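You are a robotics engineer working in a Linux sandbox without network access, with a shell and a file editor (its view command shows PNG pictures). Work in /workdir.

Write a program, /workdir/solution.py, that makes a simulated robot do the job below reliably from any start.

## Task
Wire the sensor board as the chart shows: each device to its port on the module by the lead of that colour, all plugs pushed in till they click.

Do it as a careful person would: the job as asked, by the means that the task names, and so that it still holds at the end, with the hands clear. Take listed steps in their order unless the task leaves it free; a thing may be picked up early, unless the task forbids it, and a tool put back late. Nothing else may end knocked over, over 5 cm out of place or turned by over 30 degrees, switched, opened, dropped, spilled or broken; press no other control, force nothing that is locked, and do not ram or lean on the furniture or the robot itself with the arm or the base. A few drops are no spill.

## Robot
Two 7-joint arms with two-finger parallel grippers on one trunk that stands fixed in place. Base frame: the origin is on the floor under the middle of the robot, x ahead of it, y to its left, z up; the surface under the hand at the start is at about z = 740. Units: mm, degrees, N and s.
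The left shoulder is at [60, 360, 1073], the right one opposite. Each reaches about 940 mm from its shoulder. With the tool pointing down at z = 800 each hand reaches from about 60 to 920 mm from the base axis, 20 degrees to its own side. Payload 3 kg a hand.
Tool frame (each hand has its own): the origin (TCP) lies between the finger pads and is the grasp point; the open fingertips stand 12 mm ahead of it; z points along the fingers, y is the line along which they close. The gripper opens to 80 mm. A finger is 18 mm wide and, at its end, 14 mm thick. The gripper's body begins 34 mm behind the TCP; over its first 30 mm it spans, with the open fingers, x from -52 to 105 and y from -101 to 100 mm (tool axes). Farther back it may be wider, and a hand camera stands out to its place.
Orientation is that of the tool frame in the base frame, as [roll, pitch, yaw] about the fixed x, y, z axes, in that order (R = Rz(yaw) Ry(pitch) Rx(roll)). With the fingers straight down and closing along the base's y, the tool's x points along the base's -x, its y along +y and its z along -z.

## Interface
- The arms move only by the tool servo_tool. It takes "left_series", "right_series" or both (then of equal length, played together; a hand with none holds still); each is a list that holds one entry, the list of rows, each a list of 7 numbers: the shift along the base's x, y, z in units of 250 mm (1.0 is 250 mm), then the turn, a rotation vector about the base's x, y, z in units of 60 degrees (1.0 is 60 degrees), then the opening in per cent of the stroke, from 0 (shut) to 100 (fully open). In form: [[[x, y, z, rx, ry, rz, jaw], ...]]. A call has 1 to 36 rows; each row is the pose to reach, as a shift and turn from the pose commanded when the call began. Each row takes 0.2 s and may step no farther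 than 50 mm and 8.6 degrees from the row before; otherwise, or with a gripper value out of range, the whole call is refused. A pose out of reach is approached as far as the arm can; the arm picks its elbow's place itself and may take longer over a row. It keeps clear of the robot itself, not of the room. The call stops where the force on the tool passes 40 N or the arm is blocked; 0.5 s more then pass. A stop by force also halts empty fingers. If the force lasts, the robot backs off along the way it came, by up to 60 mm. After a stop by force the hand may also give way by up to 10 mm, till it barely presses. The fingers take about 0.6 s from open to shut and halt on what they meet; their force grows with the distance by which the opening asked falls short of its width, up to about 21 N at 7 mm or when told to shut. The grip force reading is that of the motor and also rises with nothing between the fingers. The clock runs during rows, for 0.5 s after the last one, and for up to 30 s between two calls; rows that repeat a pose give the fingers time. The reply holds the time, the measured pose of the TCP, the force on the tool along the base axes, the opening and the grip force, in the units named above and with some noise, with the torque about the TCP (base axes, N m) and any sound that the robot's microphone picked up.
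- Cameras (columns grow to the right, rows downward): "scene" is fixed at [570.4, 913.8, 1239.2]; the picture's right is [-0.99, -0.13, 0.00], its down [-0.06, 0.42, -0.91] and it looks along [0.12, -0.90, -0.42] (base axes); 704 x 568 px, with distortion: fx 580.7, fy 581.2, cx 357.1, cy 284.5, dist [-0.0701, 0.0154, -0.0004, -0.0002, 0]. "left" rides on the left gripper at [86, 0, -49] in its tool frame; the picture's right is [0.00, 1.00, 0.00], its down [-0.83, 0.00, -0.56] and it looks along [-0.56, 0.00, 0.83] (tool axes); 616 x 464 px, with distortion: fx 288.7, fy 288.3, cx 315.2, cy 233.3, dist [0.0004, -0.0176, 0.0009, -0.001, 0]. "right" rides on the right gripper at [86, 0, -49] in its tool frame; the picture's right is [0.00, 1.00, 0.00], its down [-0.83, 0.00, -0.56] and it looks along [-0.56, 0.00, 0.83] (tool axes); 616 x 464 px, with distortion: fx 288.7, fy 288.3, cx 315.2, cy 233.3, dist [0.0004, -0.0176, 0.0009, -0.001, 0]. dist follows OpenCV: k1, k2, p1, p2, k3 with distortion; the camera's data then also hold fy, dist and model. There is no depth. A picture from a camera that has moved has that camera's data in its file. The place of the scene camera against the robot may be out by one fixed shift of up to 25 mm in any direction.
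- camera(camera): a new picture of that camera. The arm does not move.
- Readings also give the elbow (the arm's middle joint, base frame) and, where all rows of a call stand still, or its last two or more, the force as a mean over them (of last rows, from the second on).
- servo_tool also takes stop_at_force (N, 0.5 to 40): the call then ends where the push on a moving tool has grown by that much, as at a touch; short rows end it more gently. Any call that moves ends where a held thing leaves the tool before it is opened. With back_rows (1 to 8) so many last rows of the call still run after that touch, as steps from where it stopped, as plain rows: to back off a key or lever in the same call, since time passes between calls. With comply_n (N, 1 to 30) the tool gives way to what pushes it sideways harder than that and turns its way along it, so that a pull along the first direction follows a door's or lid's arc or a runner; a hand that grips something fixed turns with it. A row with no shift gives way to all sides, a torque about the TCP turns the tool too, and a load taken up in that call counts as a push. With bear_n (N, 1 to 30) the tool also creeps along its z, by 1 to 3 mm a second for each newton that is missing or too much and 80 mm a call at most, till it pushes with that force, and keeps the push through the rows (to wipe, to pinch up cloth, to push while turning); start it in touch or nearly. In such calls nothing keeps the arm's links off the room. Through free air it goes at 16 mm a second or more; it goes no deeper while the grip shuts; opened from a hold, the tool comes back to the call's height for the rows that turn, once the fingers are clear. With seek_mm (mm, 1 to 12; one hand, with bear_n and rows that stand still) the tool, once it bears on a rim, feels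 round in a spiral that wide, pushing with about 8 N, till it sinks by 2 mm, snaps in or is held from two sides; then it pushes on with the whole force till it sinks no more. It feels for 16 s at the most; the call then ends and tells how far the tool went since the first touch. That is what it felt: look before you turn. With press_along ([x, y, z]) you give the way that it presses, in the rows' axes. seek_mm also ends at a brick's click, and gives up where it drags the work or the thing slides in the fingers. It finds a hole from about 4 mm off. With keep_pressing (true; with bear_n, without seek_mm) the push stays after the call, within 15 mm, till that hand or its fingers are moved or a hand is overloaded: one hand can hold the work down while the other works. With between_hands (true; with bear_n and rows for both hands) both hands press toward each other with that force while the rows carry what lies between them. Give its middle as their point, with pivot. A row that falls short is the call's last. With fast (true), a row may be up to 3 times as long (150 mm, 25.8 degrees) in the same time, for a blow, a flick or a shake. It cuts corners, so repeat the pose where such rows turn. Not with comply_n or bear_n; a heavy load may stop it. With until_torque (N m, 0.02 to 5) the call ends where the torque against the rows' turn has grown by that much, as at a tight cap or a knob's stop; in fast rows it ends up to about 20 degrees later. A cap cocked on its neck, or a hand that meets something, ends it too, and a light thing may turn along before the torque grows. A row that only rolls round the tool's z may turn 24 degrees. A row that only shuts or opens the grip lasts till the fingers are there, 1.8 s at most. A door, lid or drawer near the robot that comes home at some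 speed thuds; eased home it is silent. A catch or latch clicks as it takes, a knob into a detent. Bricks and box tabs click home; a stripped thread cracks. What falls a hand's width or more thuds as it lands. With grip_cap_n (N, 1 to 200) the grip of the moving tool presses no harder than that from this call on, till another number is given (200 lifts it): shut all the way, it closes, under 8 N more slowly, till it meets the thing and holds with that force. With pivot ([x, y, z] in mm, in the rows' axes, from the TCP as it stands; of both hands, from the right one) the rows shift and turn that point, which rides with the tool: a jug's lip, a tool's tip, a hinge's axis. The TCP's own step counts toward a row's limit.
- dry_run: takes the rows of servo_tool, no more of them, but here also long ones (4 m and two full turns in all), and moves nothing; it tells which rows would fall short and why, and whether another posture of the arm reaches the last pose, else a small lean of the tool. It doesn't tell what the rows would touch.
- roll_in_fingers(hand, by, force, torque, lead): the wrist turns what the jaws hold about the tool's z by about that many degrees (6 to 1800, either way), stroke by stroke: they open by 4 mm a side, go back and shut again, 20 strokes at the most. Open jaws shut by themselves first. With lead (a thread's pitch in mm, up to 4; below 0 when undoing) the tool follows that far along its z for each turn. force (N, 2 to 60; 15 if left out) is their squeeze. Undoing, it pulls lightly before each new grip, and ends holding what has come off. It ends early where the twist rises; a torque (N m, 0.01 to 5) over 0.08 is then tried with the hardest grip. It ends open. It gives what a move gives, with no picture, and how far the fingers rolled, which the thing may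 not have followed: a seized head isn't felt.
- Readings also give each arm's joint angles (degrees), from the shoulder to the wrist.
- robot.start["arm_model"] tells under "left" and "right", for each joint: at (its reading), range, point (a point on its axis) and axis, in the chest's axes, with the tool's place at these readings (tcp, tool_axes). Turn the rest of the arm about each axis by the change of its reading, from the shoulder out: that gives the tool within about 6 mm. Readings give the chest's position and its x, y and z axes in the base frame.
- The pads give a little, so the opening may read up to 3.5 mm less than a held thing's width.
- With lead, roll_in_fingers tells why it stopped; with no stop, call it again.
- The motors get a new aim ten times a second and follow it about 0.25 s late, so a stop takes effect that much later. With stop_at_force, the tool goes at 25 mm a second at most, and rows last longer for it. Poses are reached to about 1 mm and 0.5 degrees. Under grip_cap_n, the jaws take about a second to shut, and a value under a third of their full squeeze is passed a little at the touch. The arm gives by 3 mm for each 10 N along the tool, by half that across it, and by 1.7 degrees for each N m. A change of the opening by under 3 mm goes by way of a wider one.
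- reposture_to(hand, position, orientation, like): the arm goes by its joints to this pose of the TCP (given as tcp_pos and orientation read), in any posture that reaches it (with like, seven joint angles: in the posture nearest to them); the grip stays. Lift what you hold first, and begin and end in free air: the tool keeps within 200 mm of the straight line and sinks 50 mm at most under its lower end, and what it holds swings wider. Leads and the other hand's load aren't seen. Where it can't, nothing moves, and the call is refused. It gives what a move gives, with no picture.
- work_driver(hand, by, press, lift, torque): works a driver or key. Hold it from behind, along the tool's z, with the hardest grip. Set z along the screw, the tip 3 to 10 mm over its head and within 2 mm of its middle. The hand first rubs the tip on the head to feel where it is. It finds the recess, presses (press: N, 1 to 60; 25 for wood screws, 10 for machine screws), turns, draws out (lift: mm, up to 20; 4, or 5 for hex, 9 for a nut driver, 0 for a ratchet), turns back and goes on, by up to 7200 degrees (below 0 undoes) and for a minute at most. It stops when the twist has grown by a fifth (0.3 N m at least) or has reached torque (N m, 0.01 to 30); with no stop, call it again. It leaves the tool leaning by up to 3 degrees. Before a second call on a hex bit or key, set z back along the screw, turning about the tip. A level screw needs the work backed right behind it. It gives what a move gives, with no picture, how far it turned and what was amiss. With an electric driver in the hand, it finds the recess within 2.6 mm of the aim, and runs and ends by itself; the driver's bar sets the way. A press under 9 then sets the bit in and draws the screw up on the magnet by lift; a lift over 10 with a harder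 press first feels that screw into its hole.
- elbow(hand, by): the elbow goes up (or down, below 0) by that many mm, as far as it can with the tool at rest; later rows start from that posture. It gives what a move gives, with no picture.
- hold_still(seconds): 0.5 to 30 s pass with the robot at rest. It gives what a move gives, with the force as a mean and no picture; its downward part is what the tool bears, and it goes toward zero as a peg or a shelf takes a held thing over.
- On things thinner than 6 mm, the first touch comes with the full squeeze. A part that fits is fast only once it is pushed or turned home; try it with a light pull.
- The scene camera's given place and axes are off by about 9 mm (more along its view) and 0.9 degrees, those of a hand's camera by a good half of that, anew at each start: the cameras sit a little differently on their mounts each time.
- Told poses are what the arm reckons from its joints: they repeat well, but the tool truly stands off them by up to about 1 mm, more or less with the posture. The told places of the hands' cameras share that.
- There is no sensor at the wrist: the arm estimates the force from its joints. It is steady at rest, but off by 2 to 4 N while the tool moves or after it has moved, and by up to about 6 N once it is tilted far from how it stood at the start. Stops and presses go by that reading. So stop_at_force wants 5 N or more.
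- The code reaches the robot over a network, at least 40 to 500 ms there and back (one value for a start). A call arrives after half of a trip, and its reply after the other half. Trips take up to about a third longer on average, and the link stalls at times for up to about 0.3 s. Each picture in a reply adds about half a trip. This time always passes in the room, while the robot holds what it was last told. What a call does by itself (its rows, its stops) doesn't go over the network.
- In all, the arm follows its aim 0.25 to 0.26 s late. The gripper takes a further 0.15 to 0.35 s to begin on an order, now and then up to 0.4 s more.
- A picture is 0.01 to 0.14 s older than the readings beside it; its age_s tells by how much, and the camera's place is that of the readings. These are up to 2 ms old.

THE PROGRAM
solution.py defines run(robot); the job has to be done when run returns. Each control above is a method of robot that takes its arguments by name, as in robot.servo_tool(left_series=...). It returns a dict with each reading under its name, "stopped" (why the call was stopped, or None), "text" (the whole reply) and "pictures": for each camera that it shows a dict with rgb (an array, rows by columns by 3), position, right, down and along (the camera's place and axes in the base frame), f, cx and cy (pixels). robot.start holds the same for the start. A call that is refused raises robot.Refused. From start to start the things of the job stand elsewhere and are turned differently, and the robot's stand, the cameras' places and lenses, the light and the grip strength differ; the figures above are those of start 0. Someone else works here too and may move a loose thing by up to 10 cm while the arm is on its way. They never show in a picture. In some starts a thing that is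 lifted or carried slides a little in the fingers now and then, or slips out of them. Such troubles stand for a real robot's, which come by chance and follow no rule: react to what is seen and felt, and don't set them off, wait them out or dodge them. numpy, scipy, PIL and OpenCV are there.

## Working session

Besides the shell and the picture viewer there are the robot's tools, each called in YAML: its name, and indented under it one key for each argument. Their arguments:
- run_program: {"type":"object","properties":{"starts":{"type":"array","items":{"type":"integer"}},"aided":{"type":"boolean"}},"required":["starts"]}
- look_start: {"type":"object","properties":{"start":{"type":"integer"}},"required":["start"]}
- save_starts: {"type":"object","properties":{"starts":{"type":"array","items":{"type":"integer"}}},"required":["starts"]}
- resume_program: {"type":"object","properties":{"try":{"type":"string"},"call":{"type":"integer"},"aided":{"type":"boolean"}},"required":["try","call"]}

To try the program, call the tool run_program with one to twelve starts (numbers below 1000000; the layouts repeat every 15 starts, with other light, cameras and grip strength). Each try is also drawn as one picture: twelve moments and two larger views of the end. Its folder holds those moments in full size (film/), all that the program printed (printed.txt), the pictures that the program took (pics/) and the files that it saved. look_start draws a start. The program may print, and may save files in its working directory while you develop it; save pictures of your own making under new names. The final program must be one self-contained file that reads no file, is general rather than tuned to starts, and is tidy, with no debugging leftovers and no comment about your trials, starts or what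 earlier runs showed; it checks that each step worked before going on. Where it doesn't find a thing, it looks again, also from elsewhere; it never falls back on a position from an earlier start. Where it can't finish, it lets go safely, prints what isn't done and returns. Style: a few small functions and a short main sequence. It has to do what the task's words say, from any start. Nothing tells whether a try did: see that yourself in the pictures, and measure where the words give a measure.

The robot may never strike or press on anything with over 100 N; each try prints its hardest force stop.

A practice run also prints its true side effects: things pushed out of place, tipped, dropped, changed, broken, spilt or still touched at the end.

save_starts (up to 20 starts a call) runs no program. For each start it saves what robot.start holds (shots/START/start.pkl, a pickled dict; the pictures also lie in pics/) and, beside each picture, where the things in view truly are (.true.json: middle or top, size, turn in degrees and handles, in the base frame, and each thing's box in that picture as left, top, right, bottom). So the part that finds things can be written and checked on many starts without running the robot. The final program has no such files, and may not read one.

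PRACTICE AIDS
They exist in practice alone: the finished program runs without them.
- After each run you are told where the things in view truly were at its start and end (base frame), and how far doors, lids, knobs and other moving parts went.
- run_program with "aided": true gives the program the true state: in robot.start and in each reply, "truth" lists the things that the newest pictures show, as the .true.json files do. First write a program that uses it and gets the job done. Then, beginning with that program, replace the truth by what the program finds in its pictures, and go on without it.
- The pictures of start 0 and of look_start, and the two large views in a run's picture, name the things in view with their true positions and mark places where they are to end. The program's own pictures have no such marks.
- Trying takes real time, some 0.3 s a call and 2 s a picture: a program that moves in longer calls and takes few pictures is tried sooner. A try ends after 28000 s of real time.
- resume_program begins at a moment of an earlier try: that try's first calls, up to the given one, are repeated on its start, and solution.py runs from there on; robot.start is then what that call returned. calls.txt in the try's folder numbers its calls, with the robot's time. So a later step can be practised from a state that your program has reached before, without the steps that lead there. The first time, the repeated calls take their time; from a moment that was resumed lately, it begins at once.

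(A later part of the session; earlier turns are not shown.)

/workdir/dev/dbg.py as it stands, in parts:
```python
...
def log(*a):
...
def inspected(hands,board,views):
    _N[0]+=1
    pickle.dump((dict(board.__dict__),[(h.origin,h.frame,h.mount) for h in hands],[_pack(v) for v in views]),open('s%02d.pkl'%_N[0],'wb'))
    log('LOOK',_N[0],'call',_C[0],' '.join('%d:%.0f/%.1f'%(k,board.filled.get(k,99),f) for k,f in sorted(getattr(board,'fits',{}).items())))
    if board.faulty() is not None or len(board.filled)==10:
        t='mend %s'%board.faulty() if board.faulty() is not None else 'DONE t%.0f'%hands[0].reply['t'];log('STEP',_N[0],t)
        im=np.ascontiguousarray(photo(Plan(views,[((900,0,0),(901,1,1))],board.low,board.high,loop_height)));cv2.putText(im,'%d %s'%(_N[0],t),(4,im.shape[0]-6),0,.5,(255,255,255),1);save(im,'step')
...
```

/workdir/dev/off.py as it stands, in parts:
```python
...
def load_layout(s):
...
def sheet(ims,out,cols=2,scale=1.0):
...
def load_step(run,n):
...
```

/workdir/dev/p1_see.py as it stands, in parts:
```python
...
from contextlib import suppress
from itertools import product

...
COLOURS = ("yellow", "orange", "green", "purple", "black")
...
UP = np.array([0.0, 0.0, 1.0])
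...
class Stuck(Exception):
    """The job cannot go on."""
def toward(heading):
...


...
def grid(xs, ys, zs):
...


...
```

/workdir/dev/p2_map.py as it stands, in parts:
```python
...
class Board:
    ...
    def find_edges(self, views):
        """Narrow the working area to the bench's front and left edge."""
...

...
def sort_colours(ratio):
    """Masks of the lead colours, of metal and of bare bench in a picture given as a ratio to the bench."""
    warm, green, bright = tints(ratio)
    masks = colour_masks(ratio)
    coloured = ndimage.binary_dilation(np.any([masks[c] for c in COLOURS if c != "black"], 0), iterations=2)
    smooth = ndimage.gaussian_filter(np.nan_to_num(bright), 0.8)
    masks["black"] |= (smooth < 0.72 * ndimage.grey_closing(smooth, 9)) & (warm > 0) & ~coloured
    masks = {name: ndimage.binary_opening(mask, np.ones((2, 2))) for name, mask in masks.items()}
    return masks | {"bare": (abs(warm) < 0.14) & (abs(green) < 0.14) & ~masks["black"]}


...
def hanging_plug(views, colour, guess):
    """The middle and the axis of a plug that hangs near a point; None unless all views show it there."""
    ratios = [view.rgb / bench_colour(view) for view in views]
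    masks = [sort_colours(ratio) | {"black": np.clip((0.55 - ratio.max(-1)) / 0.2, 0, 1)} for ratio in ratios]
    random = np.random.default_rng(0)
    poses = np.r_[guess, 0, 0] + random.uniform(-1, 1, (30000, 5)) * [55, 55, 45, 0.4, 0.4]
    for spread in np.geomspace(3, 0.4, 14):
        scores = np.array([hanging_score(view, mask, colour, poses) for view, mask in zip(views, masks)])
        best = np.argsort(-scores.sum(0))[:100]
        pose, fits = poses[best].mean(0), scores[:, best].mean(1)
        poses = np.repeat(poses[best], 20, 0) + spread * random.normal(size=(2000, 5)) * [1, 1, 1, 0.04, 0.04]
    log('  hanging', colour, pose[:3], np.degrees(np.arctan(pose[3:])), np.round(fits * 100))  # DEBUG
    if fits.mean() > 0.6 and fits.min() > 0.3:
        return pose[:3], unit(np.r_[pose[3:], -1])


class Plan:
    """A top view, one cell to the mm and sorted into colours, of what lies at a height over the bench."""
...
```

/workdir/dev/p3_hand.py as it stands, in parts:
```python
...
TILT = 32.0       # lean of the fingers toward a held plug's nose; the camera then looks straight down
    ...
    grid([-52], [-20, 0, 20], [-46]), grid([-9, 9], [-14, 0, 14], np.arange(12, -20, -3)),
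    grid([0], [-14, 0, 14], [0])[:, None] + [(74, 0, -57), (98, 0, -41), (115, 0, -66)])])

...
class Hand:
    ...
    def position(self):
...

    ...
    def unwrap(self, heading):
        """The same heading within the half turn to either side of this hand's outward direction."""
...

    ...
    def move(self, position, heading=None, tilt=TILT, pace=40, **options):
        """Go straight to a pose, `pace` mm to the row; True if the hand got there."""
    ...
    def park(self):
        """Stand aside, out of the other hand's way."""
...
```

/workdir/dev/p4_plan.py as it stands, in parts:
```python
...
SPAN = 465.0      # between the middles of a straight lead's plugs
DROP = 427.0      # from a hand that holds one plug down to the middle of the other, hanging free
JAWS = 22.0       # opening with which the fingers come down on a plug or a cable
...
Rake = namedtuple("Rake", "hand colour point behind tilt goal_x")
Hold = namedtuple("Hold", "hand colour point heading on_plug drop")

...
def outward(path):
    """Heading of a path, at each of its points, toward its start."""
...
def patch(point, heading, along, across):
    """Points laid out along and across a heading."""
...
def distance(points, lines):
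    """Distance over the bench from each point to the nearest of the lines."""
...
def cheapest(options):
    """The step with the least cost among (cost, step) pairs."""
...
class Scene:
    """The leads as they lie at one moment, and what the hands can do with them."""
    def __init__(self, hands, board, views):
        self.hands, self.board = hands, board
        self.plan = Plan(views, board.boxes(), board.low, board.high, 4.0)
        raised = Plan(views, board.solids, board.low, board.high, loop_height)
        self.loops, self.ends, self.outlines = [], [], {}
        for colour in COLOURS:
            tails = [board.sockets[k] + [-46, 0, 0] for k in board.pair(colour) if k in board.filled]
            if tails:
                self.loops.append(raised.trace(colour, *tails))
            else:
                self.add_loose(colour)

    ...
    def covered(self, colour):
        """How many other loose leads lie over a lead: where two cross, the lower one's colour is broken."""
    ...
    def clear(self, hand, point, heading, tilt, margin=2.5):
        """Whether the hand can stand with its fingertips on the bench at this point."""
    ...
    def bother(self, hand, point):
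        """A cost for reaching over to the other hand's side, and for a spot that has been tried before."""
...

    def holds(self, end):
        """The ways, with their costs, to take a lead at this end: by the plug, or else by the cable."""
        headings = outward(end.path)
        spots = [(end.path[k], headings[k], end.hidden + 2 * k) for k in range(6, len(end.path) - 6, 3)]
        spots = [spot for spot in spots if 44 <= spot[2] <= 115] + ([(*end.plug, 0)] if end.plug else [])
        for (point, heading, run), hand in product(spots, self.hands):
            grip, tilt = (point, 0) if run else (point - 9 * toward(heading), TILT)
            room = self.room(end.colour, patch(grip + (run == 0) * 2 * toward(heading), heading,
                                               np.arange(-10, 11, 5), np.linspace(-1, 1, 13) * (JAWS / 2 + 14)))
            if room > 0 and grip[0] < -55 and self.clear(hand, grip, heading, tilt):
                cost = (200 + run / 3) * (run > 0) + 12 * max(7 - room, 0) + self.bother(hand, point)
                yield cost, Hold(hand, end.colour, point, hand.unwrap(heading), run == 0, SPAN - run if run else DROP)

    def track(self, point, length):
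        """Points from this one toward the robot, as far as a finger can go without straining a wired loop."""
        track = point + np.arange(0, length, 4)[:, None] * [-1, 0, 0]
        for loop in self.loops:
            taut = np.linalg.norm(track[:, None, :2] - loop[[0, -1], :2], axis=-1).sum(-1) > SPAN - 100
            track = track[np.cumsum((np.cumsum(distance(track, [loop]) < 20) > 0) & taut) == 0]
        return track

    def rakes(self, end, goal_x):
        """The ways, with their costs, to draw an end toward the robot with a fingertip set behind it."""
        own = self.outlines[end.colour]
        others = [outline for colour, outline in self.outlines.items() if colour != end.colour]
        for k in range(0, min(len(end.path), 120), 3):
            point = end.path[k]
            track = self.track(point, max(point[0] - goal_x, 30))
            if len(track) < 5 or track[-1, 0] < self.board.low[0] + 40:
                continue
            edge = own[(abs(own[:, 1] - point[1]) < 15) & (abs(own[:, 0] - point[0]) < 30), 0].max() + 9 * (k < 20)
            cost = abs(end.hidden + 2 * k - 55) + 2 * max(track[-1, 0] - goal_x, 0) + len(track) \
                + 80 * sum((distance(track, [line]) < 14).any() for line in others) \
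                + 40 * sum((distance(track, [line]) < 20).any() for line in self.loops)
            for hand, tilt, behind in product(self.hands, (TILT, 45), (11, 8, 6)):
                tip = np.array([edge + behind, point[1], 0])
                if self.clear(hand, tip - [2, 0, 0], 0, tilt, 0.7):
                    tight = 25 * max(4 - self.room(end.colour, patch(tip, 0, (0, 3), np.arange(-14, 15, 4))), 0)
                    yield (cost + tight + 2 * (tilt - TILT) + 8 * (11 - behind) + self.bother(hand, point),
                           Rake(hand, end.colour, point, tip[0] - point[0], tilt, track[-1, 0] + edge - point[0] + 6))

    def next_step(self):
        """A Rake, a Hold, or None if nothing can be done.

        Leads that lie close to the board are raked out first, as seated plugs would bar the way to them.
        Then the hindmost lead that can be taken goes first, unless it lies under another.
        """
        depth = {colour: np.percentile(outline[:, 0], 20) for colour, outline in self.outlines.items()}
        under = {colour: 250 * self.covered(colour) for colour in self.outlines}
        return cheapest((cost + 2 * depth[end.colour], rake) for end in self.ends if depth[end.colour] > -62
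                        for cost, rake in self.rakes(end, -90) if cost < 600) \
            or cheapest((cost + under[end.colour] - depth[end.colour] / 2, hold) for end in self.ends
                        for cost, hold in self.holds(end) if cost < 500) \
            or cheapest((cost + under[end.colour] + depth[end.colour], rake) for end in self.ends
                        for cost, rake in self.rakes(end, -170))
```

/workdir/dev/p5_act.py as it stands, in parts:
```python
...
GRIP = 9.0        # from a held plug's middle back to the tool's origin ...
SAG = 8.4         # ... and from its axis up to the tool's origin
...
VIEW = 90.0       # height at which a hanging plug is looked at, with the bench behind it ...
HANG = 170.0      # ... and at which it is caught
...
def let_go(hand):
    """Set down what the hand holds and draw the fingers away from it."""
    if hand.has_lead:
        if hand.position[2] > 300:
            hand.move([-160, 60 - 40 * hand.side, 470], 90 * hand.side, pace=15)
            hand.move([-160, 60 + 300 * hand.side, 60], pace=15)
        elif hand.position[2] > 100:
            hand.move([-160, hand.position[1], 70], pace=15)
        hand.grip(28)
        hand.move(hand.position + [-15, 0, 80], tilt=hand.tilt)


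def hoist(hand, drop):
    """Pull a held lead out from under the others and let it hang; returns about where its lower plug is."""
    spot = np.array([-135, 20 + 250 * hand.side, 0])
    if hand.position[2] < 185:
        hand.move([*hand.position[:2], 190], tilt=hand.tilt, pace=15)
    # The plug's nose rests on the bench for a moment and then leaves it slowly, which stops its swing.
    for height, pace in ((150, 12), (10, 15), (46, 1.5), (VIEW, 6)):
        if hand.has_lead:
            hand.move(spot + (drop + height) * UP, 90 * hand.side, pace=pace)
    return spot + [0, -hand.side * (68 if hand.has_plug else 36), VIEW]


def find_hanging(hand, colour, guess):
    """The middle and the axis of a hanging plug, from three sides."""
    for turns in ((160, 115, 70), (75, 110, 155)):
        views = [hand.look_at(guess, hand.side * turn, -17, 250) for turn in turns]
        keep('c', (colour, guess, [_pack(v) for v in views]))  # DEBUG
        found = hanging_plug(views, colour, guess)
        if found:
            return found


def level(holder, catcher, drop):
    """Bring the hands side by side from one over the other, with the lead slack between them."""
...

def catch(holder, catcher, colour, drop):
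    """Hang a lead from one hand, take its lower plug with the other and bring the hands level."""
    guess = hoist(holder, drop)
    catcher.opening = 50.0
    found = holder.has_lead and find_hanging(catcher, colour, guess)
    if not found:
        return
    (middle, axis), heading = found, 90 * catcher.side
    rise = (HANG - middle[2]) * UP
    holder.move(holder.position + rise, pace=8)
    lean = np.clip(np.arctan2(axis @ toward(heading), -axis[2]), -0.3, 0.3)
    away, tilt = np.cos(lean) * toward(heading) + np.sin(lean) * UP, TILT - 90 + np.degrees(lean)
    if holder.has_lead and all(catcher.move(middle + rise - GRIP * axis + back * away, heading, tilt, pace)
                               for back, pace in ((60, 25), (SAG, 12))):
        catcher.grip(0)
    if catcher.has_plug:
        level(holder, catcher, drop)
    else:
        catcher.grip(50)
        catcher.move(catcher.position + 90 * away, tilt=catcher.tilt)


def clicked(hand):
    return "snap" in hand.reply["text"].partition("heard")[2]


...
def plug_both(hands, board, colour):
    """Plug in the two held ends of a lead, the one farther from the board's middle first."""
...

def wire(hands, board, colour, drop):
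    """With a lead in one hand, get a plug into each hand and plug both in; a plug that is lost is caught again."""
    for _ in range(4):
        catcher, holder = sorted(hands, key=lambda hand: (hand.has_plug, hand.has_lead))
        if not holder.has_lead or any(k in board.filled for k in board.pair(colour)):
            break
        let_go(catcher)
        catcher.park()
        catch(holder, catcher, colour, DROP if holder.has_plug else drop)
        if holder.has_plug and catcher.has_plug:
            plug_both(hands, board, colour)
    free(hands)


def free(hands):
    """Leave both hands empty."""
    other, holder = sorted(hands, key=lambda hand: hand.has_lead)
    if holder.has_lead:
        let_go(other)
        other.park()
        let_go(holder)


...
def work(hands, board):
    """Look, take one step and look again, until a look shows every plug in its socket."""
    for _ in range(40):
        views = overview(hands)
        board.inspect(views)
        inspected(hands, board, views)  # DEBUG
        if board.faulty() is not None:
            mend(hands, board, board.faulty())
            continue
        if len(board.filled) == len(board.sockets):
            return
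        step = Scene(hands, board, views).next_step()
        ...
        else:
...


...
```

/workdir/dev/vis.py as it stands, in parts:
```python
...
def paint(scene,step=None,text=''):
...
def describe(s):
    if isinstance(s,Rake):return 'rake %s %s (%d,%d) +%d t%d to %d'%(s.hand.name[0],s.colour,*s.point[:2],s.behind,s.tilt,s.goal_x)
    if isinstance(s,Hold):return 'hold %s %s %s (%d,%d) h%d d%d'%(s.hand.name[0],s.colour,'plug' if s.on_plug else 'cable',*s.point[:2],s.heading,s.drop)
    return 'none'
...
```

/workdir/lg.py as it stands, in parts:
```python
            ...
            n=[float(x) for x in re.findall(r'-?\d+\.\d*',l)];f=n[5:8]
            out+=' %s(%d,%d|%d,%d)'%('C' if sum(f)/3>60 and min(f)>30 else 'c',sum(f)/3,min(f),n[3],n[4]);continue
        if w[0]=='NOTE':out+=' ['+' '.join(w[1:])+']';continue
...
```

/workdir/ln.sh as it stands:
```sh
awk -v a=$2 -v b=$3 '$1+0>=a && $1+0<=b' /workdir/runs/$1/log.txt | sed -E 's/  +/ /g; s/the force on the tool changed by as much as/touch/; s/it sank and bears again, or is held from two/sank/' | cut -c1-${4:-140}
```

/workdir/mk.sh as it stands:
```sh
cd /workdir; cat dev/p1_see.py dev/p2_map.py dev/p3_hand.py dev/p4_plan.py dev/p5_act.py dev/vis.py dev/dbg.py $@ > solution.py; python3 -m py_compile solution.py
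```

View /workdir/v/b.png

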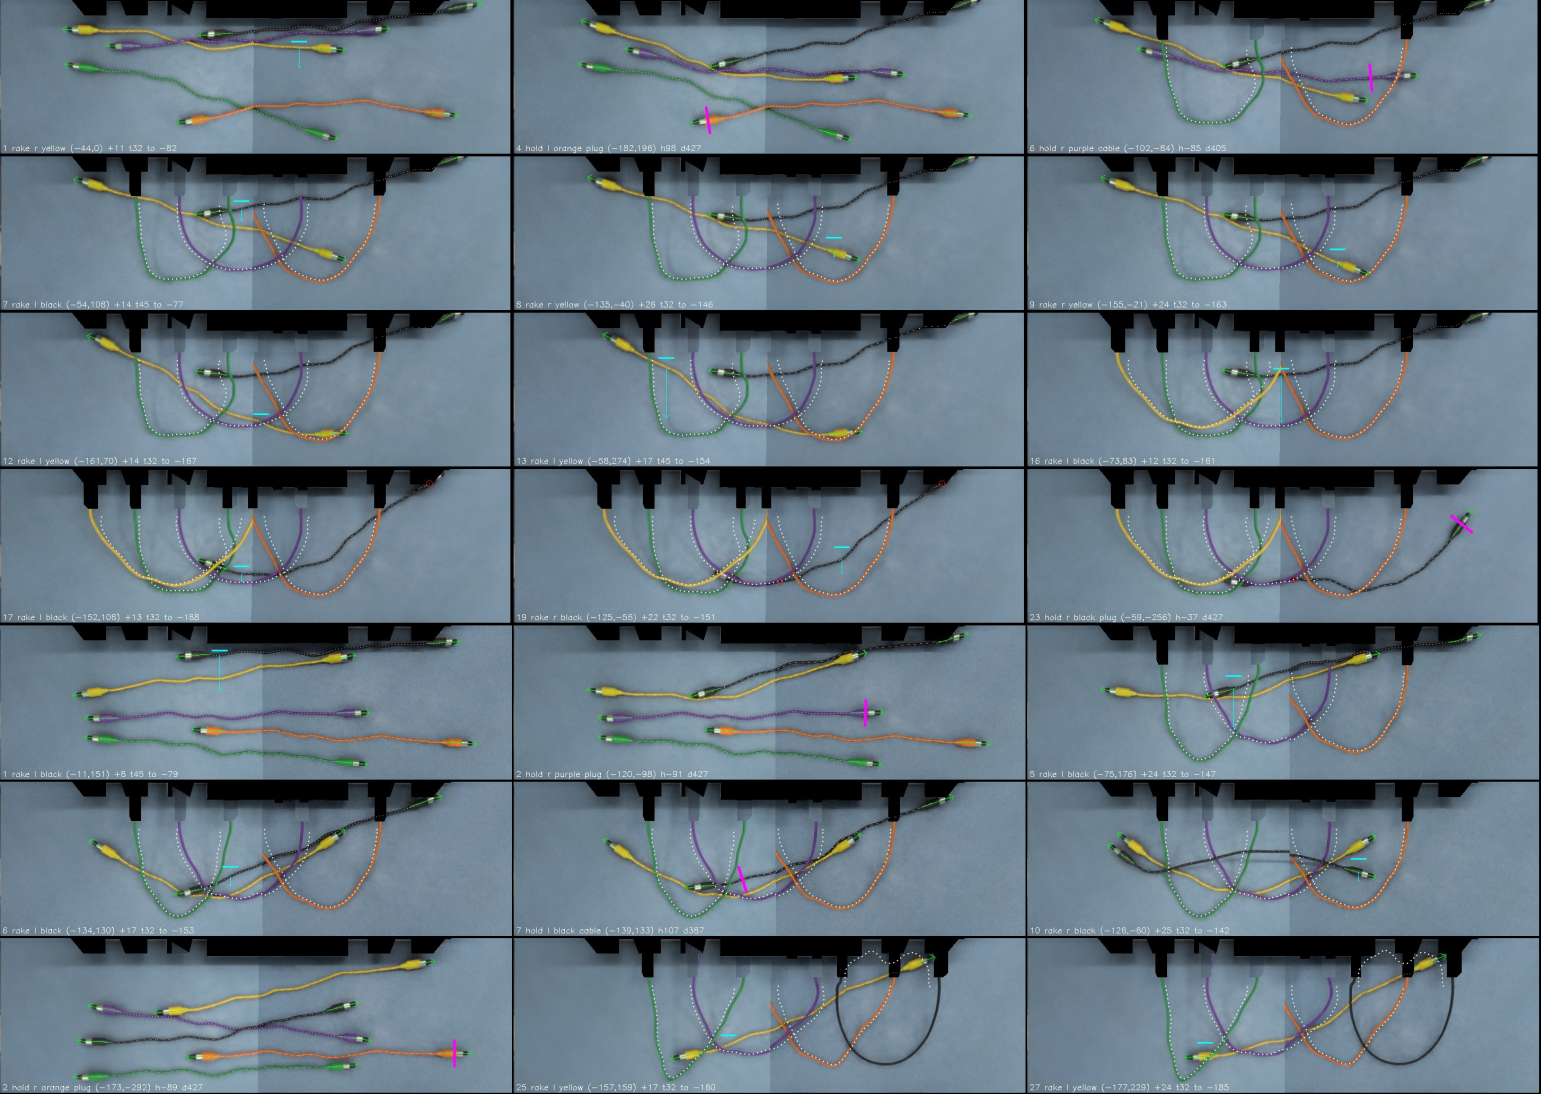

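```bash
cd /workdir; f(){ sh ln.sh $1 $2 $3 220 | sed -E 's/the force on the tool//'; echo; }; f 019_start15 649 650; f 019_start23 200 201; f 019_start23 472 475; f 019_start15 598 600;  f 019_start18 367 369
python3 - <<'E'
s=open('dev/p4_plan.py').read()
s=s.replace('"hand colour point heading on_plug drop")','"hand colour point heading on_plug drop back")')
s=s.replace('''        raised = Plan(views, board.solids, board.low, board.high, loop_height)
        self.loops, self.ends, self.outlines = [], [], {}''','''        raised = Plan(views, board.solids, board.low, (-42, board.high[1]), loop_height)
        self.loops, self.ends, self.outlines = [], [], {}''')
a=s.index('    def holds(self');b=s.index('    def track(')
s=s[:a]+'''    def draw_back(self, end, run):
        """How far a lead held `run` from its plug has to be drawn back for its short end to clear the loops."""
        nose = patch(*end.plug, np.arange(30, 0, -2), [0]) if end.plug else np.zeros((0, 3))
        short = np.vstack([nose, end.path[:int(run - end.hidden) // 2 + 1]])
        under = np.flatnonzero(distance(short, self.loops) < 13)
        return end.hidden + 2 * under[-1] + 35 if len(under) else 0

    def holds(self, end):
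        """The ways, with their costs, to take a lead at this end: by the plug, or else by the cable."""
        headings = outward(end.path)
        spots = [(end.path[k], headings[k], end.hidden + 2 * k) for k in range(6, len(end.path) - 6, 3)]
        spots = [spot for spot in spots if 44 <= spot[2] <= 115] + ([(*end.plug, 0)] if end.plug else [])
        for (point, heading, run), hand in product(spots, self.hands):
            grip, tilt = (point, 0) if run else (point - 9 * toward(heading), TILT)
            room = self.room(end.colour, patch(grip + (run == 0) * 2 * toward(heading), heading,
                                               np.arange(-10, 11, 5), np.linspace(-1, 1, 13) * (JAWS / 2 + 14)))
            if room > 0 and grip[0] < -55 and self.clear(hand, grip, heading, tilt):
                back = self.draw_back(end, run)
                cost = (200 + run / 3) * (run > 0) + (250 + 2 * back) * (back > 0) + 12 * max(7 - room, 0)
                yield (cost + self.bother(hand, point),
                       Hold(hand, end.colour, point, hand.unwrap(heading), run == 0, SPAN - run if run else DROP, back))

'''+s[b:]
s=s.replace('''cost = abs(end.hidden + 2 * k - 55) + 2 * max(track[-1, 0] - goal_x, 0) + len(track) \\
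''','''cost = abs(end.hidden + 2 * k - 55) + max(track[-1, 0] - goal_x, 0) + 25 * max(10 - len(track), 0) \\
''')
a=s.index('    def next_step(self')
s=s[:a]+'''    def spanned(self, end, wired):
        """Whether the loop of any of these leads runs over an end, or would once it is wired."""
        spans = (self.board.sockets[self.board.pair(colour), 1] for colour in wired)
        return any(low - 40 < end.path[0, 1] < high + 40 for high, low in spans)

    def trouble(self, order, chosen):
        """How hard the loose leads are to get at if they are wired in this order, one of them by a chosen end."""
        total, wired = 0, [colour for colour in COLOURS if colour not in order]
        for colour in order:
            ends = [chosen] if colour == chosen.colour else [end for end in self.ends if end.colour == colour]
            total += min(np.interp(end.path[0, 0], [-100, 30], [0, 250])
                         + self.spanned(end, wired) * np.interp(end.path[0, 0], [-200, -110], [200, 800]) for end in ends)
            wired.append(colour)
        return total

    def comb(self):
        """A rake for a lead that lies so close to the board that seated plugs would bar the way to it."""
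        orders = list(permutations(self.outlines))
        ends = [min(pair, key=lambda end: min(self.trouble(order, end) for order in orders))
                for pair in zip(self.ends[::2], self.ends[1::2])]
        return cheapest((cost + 2 * end.path[:120, 0].min(), rake) for end in ends if end.path[:120, 0].min() > -62
                        for cost, rake in self.rakes(end, -90) if cost < 550)

    def options(self):
        """All holds and rakes, costed so that every lead keeps an end that no loop runs over."""
        wired = [colour for colour in COLOURS if colour not in self.outlines]
        for end in self.ends:
            rest = [colour for colour in self.outlines if colour != end.colour]
            orders = [(end.colour, *order) for order in permutations(rest)]
            extra = 250 * self.covered(end.colour) + min(self.trouble(order, end) for order in orders)
            own = self.trouble([end.colour], end) if not rest else None
            depth = np.percentile(self.outlines[end.colour][:, 0], 20)
            yield from ((cost + extra - depth / 2, hold) for cost, hold in self.holds(end))
            yield from ((cost + extra + depth + 500, rake)
                        for cost, rake in self.rakes(end, -135 if self.spanned(end, wired) else -170))

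    def next_step(self):
        """A Rake, a Hold, or None if nothing can be done."""
        return self.comb() or cheapest(self.options())
'''
# split the trouble into the end's own part and that of the leads after it
a=s.index('    def trouble(self');b=s.index('    def next_step(self')
s=s[:a]+'''    def trouble(self, end, wired):
        """How hard an end is to get at once these leads are wired."""
        x = end.path[0, 0]
        return np.interp(x, [-100, 30], [0, 250]) + self.spanned(end, wired) * np.interp(x, [-200, -110], [200, 800])

    def outlook(self, ends, wired):
        """The least trouble, over all orders, in wiring the leads of these ends after those that are wired."""
        return min((sum(min(self.trouble(end, wired + list(order[:k])) for end in ends if end.colour == colour)
                        for k, colour in enumerate(order))
                    for order in permutations({end.colour for end in ends})))

    def comb(self):
        """A rake for a lead that lies so close to the board that seated plugs would bar the way to it."""
        def without(spare):
            return self.outlook([end for end in self.ends if end is not spare], self.wired)
        ends = [a if without(b) < without(a) else b for a, b in zip(self.ends[::2], self.ends[1::2])]
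        return cheapest((cost + 2 * end.path[:120, 0].min(), rake) for end in ends if end.path[:120, 0].min() > -62
                        for cost, rake in self.rakes(end, -90) if cost < 550)

    def options(self):
        """All holds and rakes, costed so that each lead keeps an end that no loop runs over."""
        for end in self.ends:
            rest = [other for other in self.ends if other.colour != end.colour]
            extra = 250 * self.covered(end.colour) + self.outlook(rest, self.wired + [end.colour])
            depth = np.percentile(self.outlines[end.colour][:, 0], 20)
            yield from ((cost + extra - depth / 2, hold) for cost, hold in self.holds(end))
            yield from ((cost + extra + depth + 500 + self.trouble(end, self.wired), rake)
                        for cost, rake in self.rakes(end, -135 if self.spanned(end, self.wired) else -170))

'''+s[b:]
s=s.replace('''        self.loops, self.ends, self.outlines = [], [], {}
''','''        self.wired, self.loops, self.ends, self.outlines = [], [], [], {}
''').replace('''            if tails:
''','''            if tails:
                self.wired.append(colour)
''')
open('dev/p4_plan.py','w').write(s)
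s=open('dev/p1_see.py').read().replace("import product","import permutations, product");open('dev/p1_see.py','w').write(s)
s=open('dev/p2_map.py').read()
s=s.replace('''    masks["black"] |= (smooth < 0.72 * ndimage.grey_closing(smooth, 9)) & (warm > 0) & ~coloured''','''    masks["black"] |= (smooth < np.where(warm > 0, 0.72, 0.55) * ndimage.grey_closing(smooth, 9)) & ~coloured''')
s=s.replace("fits.mean() > 0.6 and fits.min() > 0.3","fits.mean() > 0.7 and fits.min() > 0.55")
open('dev/p2_map.py','w').write(s)
s=open('dev/p3_hand.py').read()
s=s.replace('''    grid([0], [-14, 0, 14], [0])[:, None] + [''','''    grid([0], [0], [-130, -170, -210])[:, None] + 55 * toward(np.arange(0, 360, 30)),
    grid([0], [-14, 0, 14], [0])[:, None] + [''')
open('dev/p3_hand.py','w').write(s)
s=open('dev/vis.py').read().replace("h%d d%d'","h%d d%d b%d'").replace("s.heading,s.drop)","s.heading,s.drop,s.back)");open('dev/vis.py','w').write(s)
s=open('lg.py').read().replace("(h-?\\d+ d\\d+|","(h-?\\d+ d\\d+( b0)?|").replace("sum(f)/3>60 and min(f)>30","sum(f)/3>70 and min(f)>55");open('lg.py','w').write(s)
E
cat dev/t22.py; cat > dev/t29.py <<'E'
exec(open('dev/off.py').read())
import sys
ims=[]
for a in sys.argv[3:]:
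    r,ns=a.split(':')
    for n in ns.split(','):
        H,B,V=load_layout(int(n)) if r=='L' else load_step(r,int(n))
        if r=='L':B.find_edges(V)
        B.tried=B.tried[:1]*0;S=Scene(H,B,V);t=time.time();s=S.next_step();ims.append(paint(S,s,'%s/%s %s'%(r[-2:],n,describe(s))))
print(time.time()-t);sheet(ims,'v/a.png',int(sys.argv[2]),float(sys.argv[1]))
E
python3 dev/t29.py 0.53 3 019_start28:1,4,6,7,8,16 019_start22:1,2,5,7,13 019_start24:1,2,3,4,20,23,25 019_start15:1,3,10
```

```text
 649 both [-160.4 226.3 190.3] h10 E0.6 g14.2 F[-3 0 -2] [-160.2 -106.5 190.3] h-10 E0.3 g13.9 F[-1 2 0] 
 650 both [-169.4 352.8 172.6] h2 E22.8 g14.2 F[ 0 1 -3] [-168.7 73.2 172.1] h-10 E22.4 g13.9 F[-1 -1 0] FAR 

 200 both [-160.3 226.3 189.6] h10 E0.6 g13.8 F[-1 -1 -2] [-159.8 -106.4 189.7] h-10 E0.4 g13.5 F[ 0 -1 -1] 
 201 both [-168.8 359.5 171.5] h1 E15.2 g13.8 F[ 1 -2 0] [-170. 95. 170.2] h-10 E0.5 g13.5 F[-1 -2 1] FAR 

 472 l [-123.1 -156.3 177. ] h90 E1.0 F [-1 2 -1] g50.4 q [-116 -51 140 90 113 67 -121] 
 473 l [-123.1 -156.3 177. ] h90 E0.0 F [-1 2 -1] g13.8 q [-116 -51 140 90 113 67 -121] 
 474 both [-158.3 -209.5 444.7] h-90 E10.2 g13.8 F[-3 0 0] [-158.2 35. 170.2] h90 E13.3 g0.0 F[-1 1 1] the held thing left the tool; the commanded 
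 475 both [-160.1 -186.6 189.3] h-10 E0.7 g13.8 F[-2 0 0] [-159.9 147.2 191.2] h10 E1.3 g0.0 F[ 0 -3 -2] 

 598 l [-215. 380.2 234.7] h-0 E0.4 F [-2 -1 -2] g28.1 q [-111 25 99 149 -79 15 -125] 
 599 r [-138.1 58.4 182.1] h-107 E61.5 F [0 1 0] g22.1 q [ 31 74 41 27 -53 115 -27] FAR 

 368 l [-214.9 379.5 234.7] h-0 E0.6 F [ 1 -2 -1] g49.9 q [-109 32 98 148 -83 21 -123] 
 369 r [-151.2 -28.7 489. ] h-90 E130.4 F [1 1 1] g13.8 q [ 30 50 39 25 -60 131 -59] FAR 

exec(open('dev/off.py').read())
ims=[]
for s in range(15):
    hands,board,views=load_layout(s);board.find_edges(views);t=time.time()
    sc=Scene(hands,board,views);st=sc.next_step();ims.append(paint(sc,st,'%d %s'%(s,describe(st))));print(s,'%.1f'%(time.time()-t),end='; ')
sheet(ims,'v/a.png',3,.53)
for f in sorted(glob.glob('runs/015*/hang.pkl')):
    shots,c,n,pos,ax=pickle.load(open(f,'rb'));s=1 if n=='left' else -1
    p=pos+[0,-s*68,-427.5];t=time.time();print(p,hanging_plug([_unpack(d) for t,tt,d in shots if t in 'bcd'],c,p),time.time()-t)
0.7367815971374512
```

View /workdir/v/a.png

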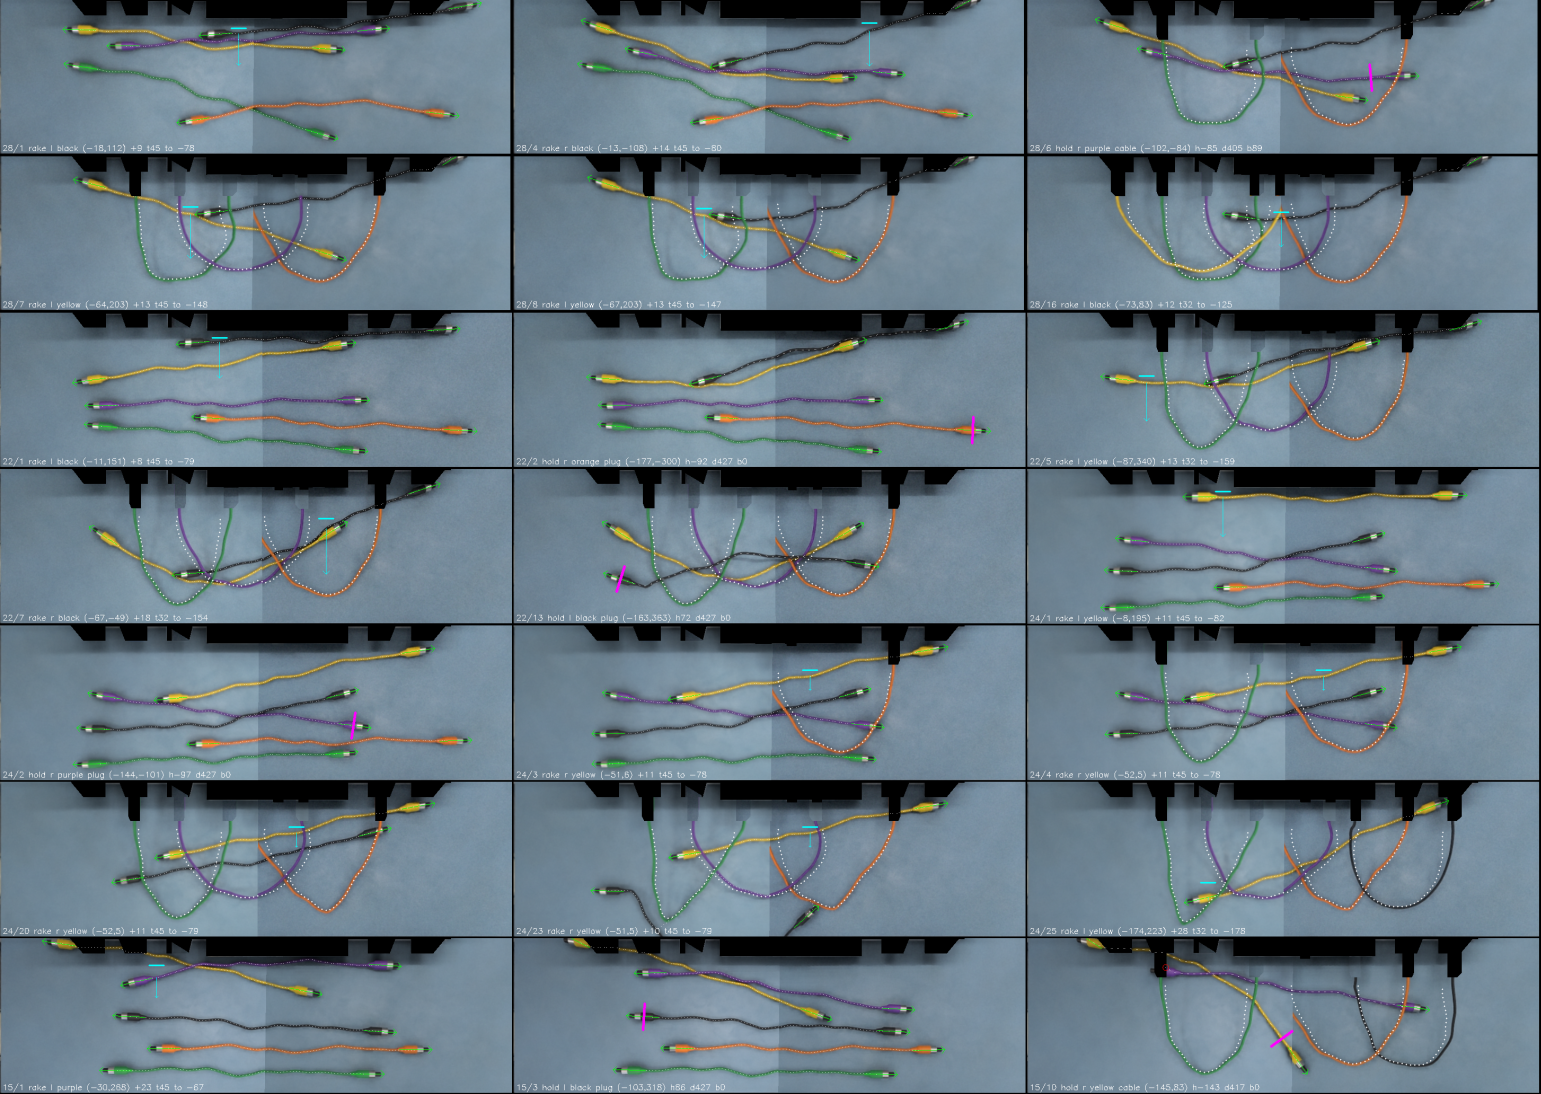

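```bash
cd /workdir; python3 - <<'E'
s=open('dev/p4_plan.py').read()
s=s.replace('"hand colour point heading on_plug drop back")','"hand colour point heading on_plug drop")')
a=s.index('    def draw_back(self');b=s.index('    def holds(')
s=s[:a]+'''    def hooks(self, end, run):
        """Whether a lead, held `run` from its plug, has its short end under a loop."""
        nose = patch(*end.plug, np.arange(0, 30, 3), [0]) if end.plug else end.path[:1]
        return distance(np.vstack([nose, end.path[:int(run - end.hidden) // 2 + 1]]), self.loops).min() < 12

'''+s[b:]
a=s.index('                back = self.draw_back');b=s.index('    def track(')
s=s[:a]+'''                cost = (200 + run / 3) * (run > 0) + 450 * self.hooks(end, run) + 12 * max(7 - room, 0)
                yield (cost + self.bother(hand, point),
                       Hold(hand, end.colour, point, hand.unwrap(heading), run == 0, SPAN - run if run else DROP))

'''+s[b:]
a=s.index('        def without(spare)');b=s.index('        return cheapest((cost + 2 * end.path')
s=s[:a]+'''        def buried(end):
            return sum(self.trouble(end, [colour]) for colour in COLOURS if colour != end.colour)
        ends = [min(pair, key=buried) for pair in zip(self.ends[::2], self.ends[1::2])]
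'''+s[b:]
s=s.replace("np.interp(x, [-100, 30], [0, 250]) + self","np.interp(x, [-100, 30], [0, 150]) + self")
open('dev/p4_plan.py','w').write(s)
s=open('dev/vis.py').read().replace("h%d d%d b%d'","h%d d%d'").replace("s.heading,s.drop,s.back)","s.heading,s.drop)");open('dev/vis.py','w').write(s)

s=open('dev/p5_act.py').read()
s=s.replace('''            hand.move([-160, 60 - 40 * hand.side, 470], 90 * hand.side, pace=15)
            hand.move([-160, 60 + 300 * hand.side, 60], pace=15)''','''            hand.move([-160, 10 + 20 * hand.side, 470], 90 * hand.side, pace=15)
            hand.move([-160, 40 + 330 * hand.side, 60], pace=15)''')
a=s.index('def hoist');b=s.index('def find_hanging')
s=s[:a]+'''def pull_out(hand, top, heading):
    """Draw a held lead out from under the others; if it snags, ease it back and return False."""
    for position, *turn in (([*hand.position[:2], 190], hand.heading, hand.tilt), (top, heading, TILT)):
        if hand.has_lead and hand.position[2] < position[2]:
            hand.move(position, *turn, pace=15, stop_at_force=15)
            if hand.has_lead and hand.reply["stopped"]:
                log('NOTE snag', hand.position)  # DEBUG
                hand.move([-140, hand.position[1] - 130 * toward(hand.heading)[1], 85], tilt=hand.tilt, pace=12)
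                return False
    return hand.has_lead


def hoist(hand, drop, heading):
    """Let a held lead hang still; returns about where its lower plug is, or None if it did not come up."""
    plug = np.array([-135, 20 + 182 * hand.side, VIEW])
    spot = plug + (68 if hand.has_plug else 36) * toward(heading) + (drop - VIEW) * UP
    if not pull_out(hand, spot + 130 * UP, heading):
        return None
    # The plug's nose rests on the bench for a moment and then leaves it slowly, which stops its swing.
    for height, pace in ((10, 15), (46, 1.5), (VIEW, 6)):
        hand.move(spot + height * UP, heading, pace=pace)
    return plug if hand.has_lead else None


'''+s[b:]
a=s.index('def catch');b=s.index('def clicked')
s=s[:a]+'''def pinch(holder, catcher, middle, axis):
    """Raise a hanging plug and close the free hand on it from the side, as it would on one that lies on the bench."""
    heading, rise = 90 * catcher.side, (HANG - middle[2]) * UP
    lean = np.arctan2(axis @ toward(heading), -axis[2])
    if abs(lean) > 0.3:
        return False
    holder.move(holder.position + rise, pace=8)
    away, tilt = np.cos(lean) * toward(heading) + np.sin(lean) * UP, TILT - 90 + np.degrees(lean)
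    if holder.has_lead and all(catcher.move(middle + rise - GRIP * axis + back * away, heading, tilt, pace)
                               for back, pace in ((60, 25), (SAG, 12))):
        catcher.grip(0)
    if not catcher.has_plug:
        catcher.grip(50)
        catcher.move(catcher.position + 90 * away, tilt=catcher.tilt)
    return catcher.has_plug


def catch(holder, catcher, colour, drop):
    """Hang a lead from one hand, take its lower plug with the other and bring the hands level.

    A kinked lead's plug hangs aslant, so each new attempt turns the lead another way.
    """
    let_go(catcher)
    catcher.opening = 50.0
    for turn in (90, 15, 145):
        catcher.park()
        guess = hoist(holder, drop, holder.side * turn) if holder.has_lead else None
        found = guess is not None and find_hanging(catcher, colour, guess)
        if found and pinch(holder, catcher, *found):
            level(holder, catcher, drop)
            return True
    return False


'''+s[b:]
a=s.index('def wire');b=s.index('def free')
s=s[:a]+'''def wire(hands, board, colour, drop):
    """With a lead in one hand, get a plug into each hand and plug both in; a plug that is lost is caught again."""
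    for _ in range(4):
        catcher, holder = sorted(hands, key=lambda hand: (hand.has_plug, hand.has_lead))
        loose = holder.has_lead and not any(k in board.filled for k in board.pair(colour))
        if not loose or not catch(holder, catcher, colour, DROP if holder.has_plug else drop):
            break
        if holder.has_plug and catcher.has_plug:
            plug_both(hands, board, colour)
    free(hands)


'''+s[b:]
s=s.replace("for _ in range(40):\n        views","for _ in range(35):\n        views")
open('dev/p5_act.py','w').write(s)
s=open('dev/dbg.py').read()
s=s.replace("    _N[0]+=1\n","    _N[0]+=1\n    if hands[0].reply['t']>1150 and len(board.filled)<10:raise Stuck('dev time cap')\n")
open('dev/dbg.py','w').write(s)
E
python3 dev/t29.py 0.53 3 L:0,1,2,3,4,5,6,7,8,9,10,11,12,13,14; sh mk.sh
```

```text
0.12391853332519531
```

View /workdir/v/a.png

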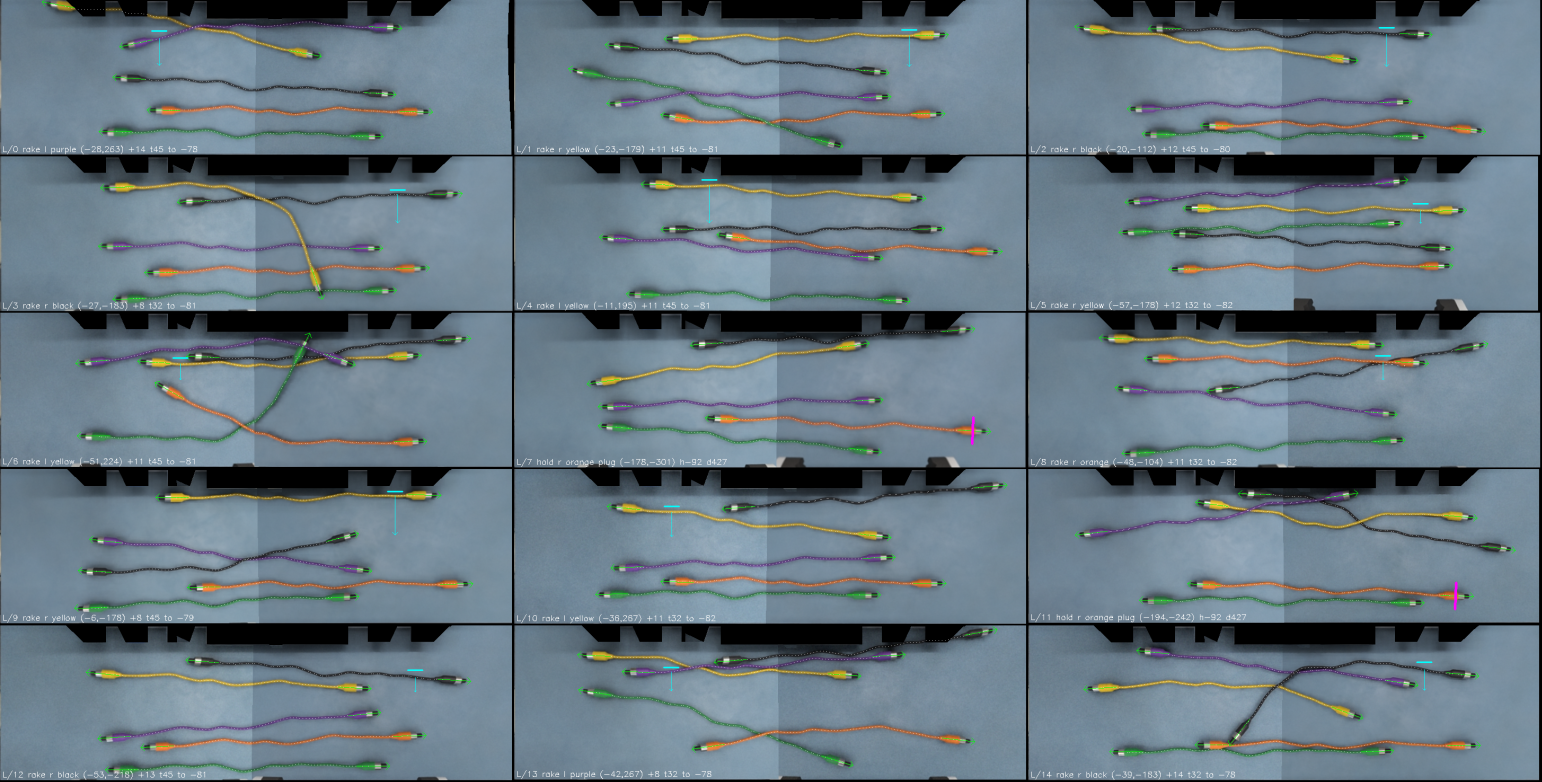

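```bash
cd /workdir; python3 - <<'E'
s=open('dev/p4_plan.py').read()
s=s.replace("for k in range(0, min(len(end.path), 120), 3):","for k in range(0, len(end.path) - 15, 3):")
s=s.replace('''        return cheapest((cost + 2 * end.path[:120, 0].min(), rake) for end in ends if end.path[:120, 0].min() > -62
                        for cost, rake in self.rakes(end, -90) if cost < 550)''','''        return cheapest((cost + 2 * rake.point[0], rake) for end in ends if end.path[:85, 0].min() > -62
                        for cost, rake in self.rakes(end, -90) if cost < 750 and rake.point[0] > -55)''')
open('dev/p4_plan.py','w').write(s)
E
python3 dev/t29.py 0.53 3 L:0,6,7,10,11,13 019_start22:2,5 019_start28:2,3,4,7 019_start15:2,3 019_start23:2; sh mk.sh
```

```text
0.8534924983978271
```

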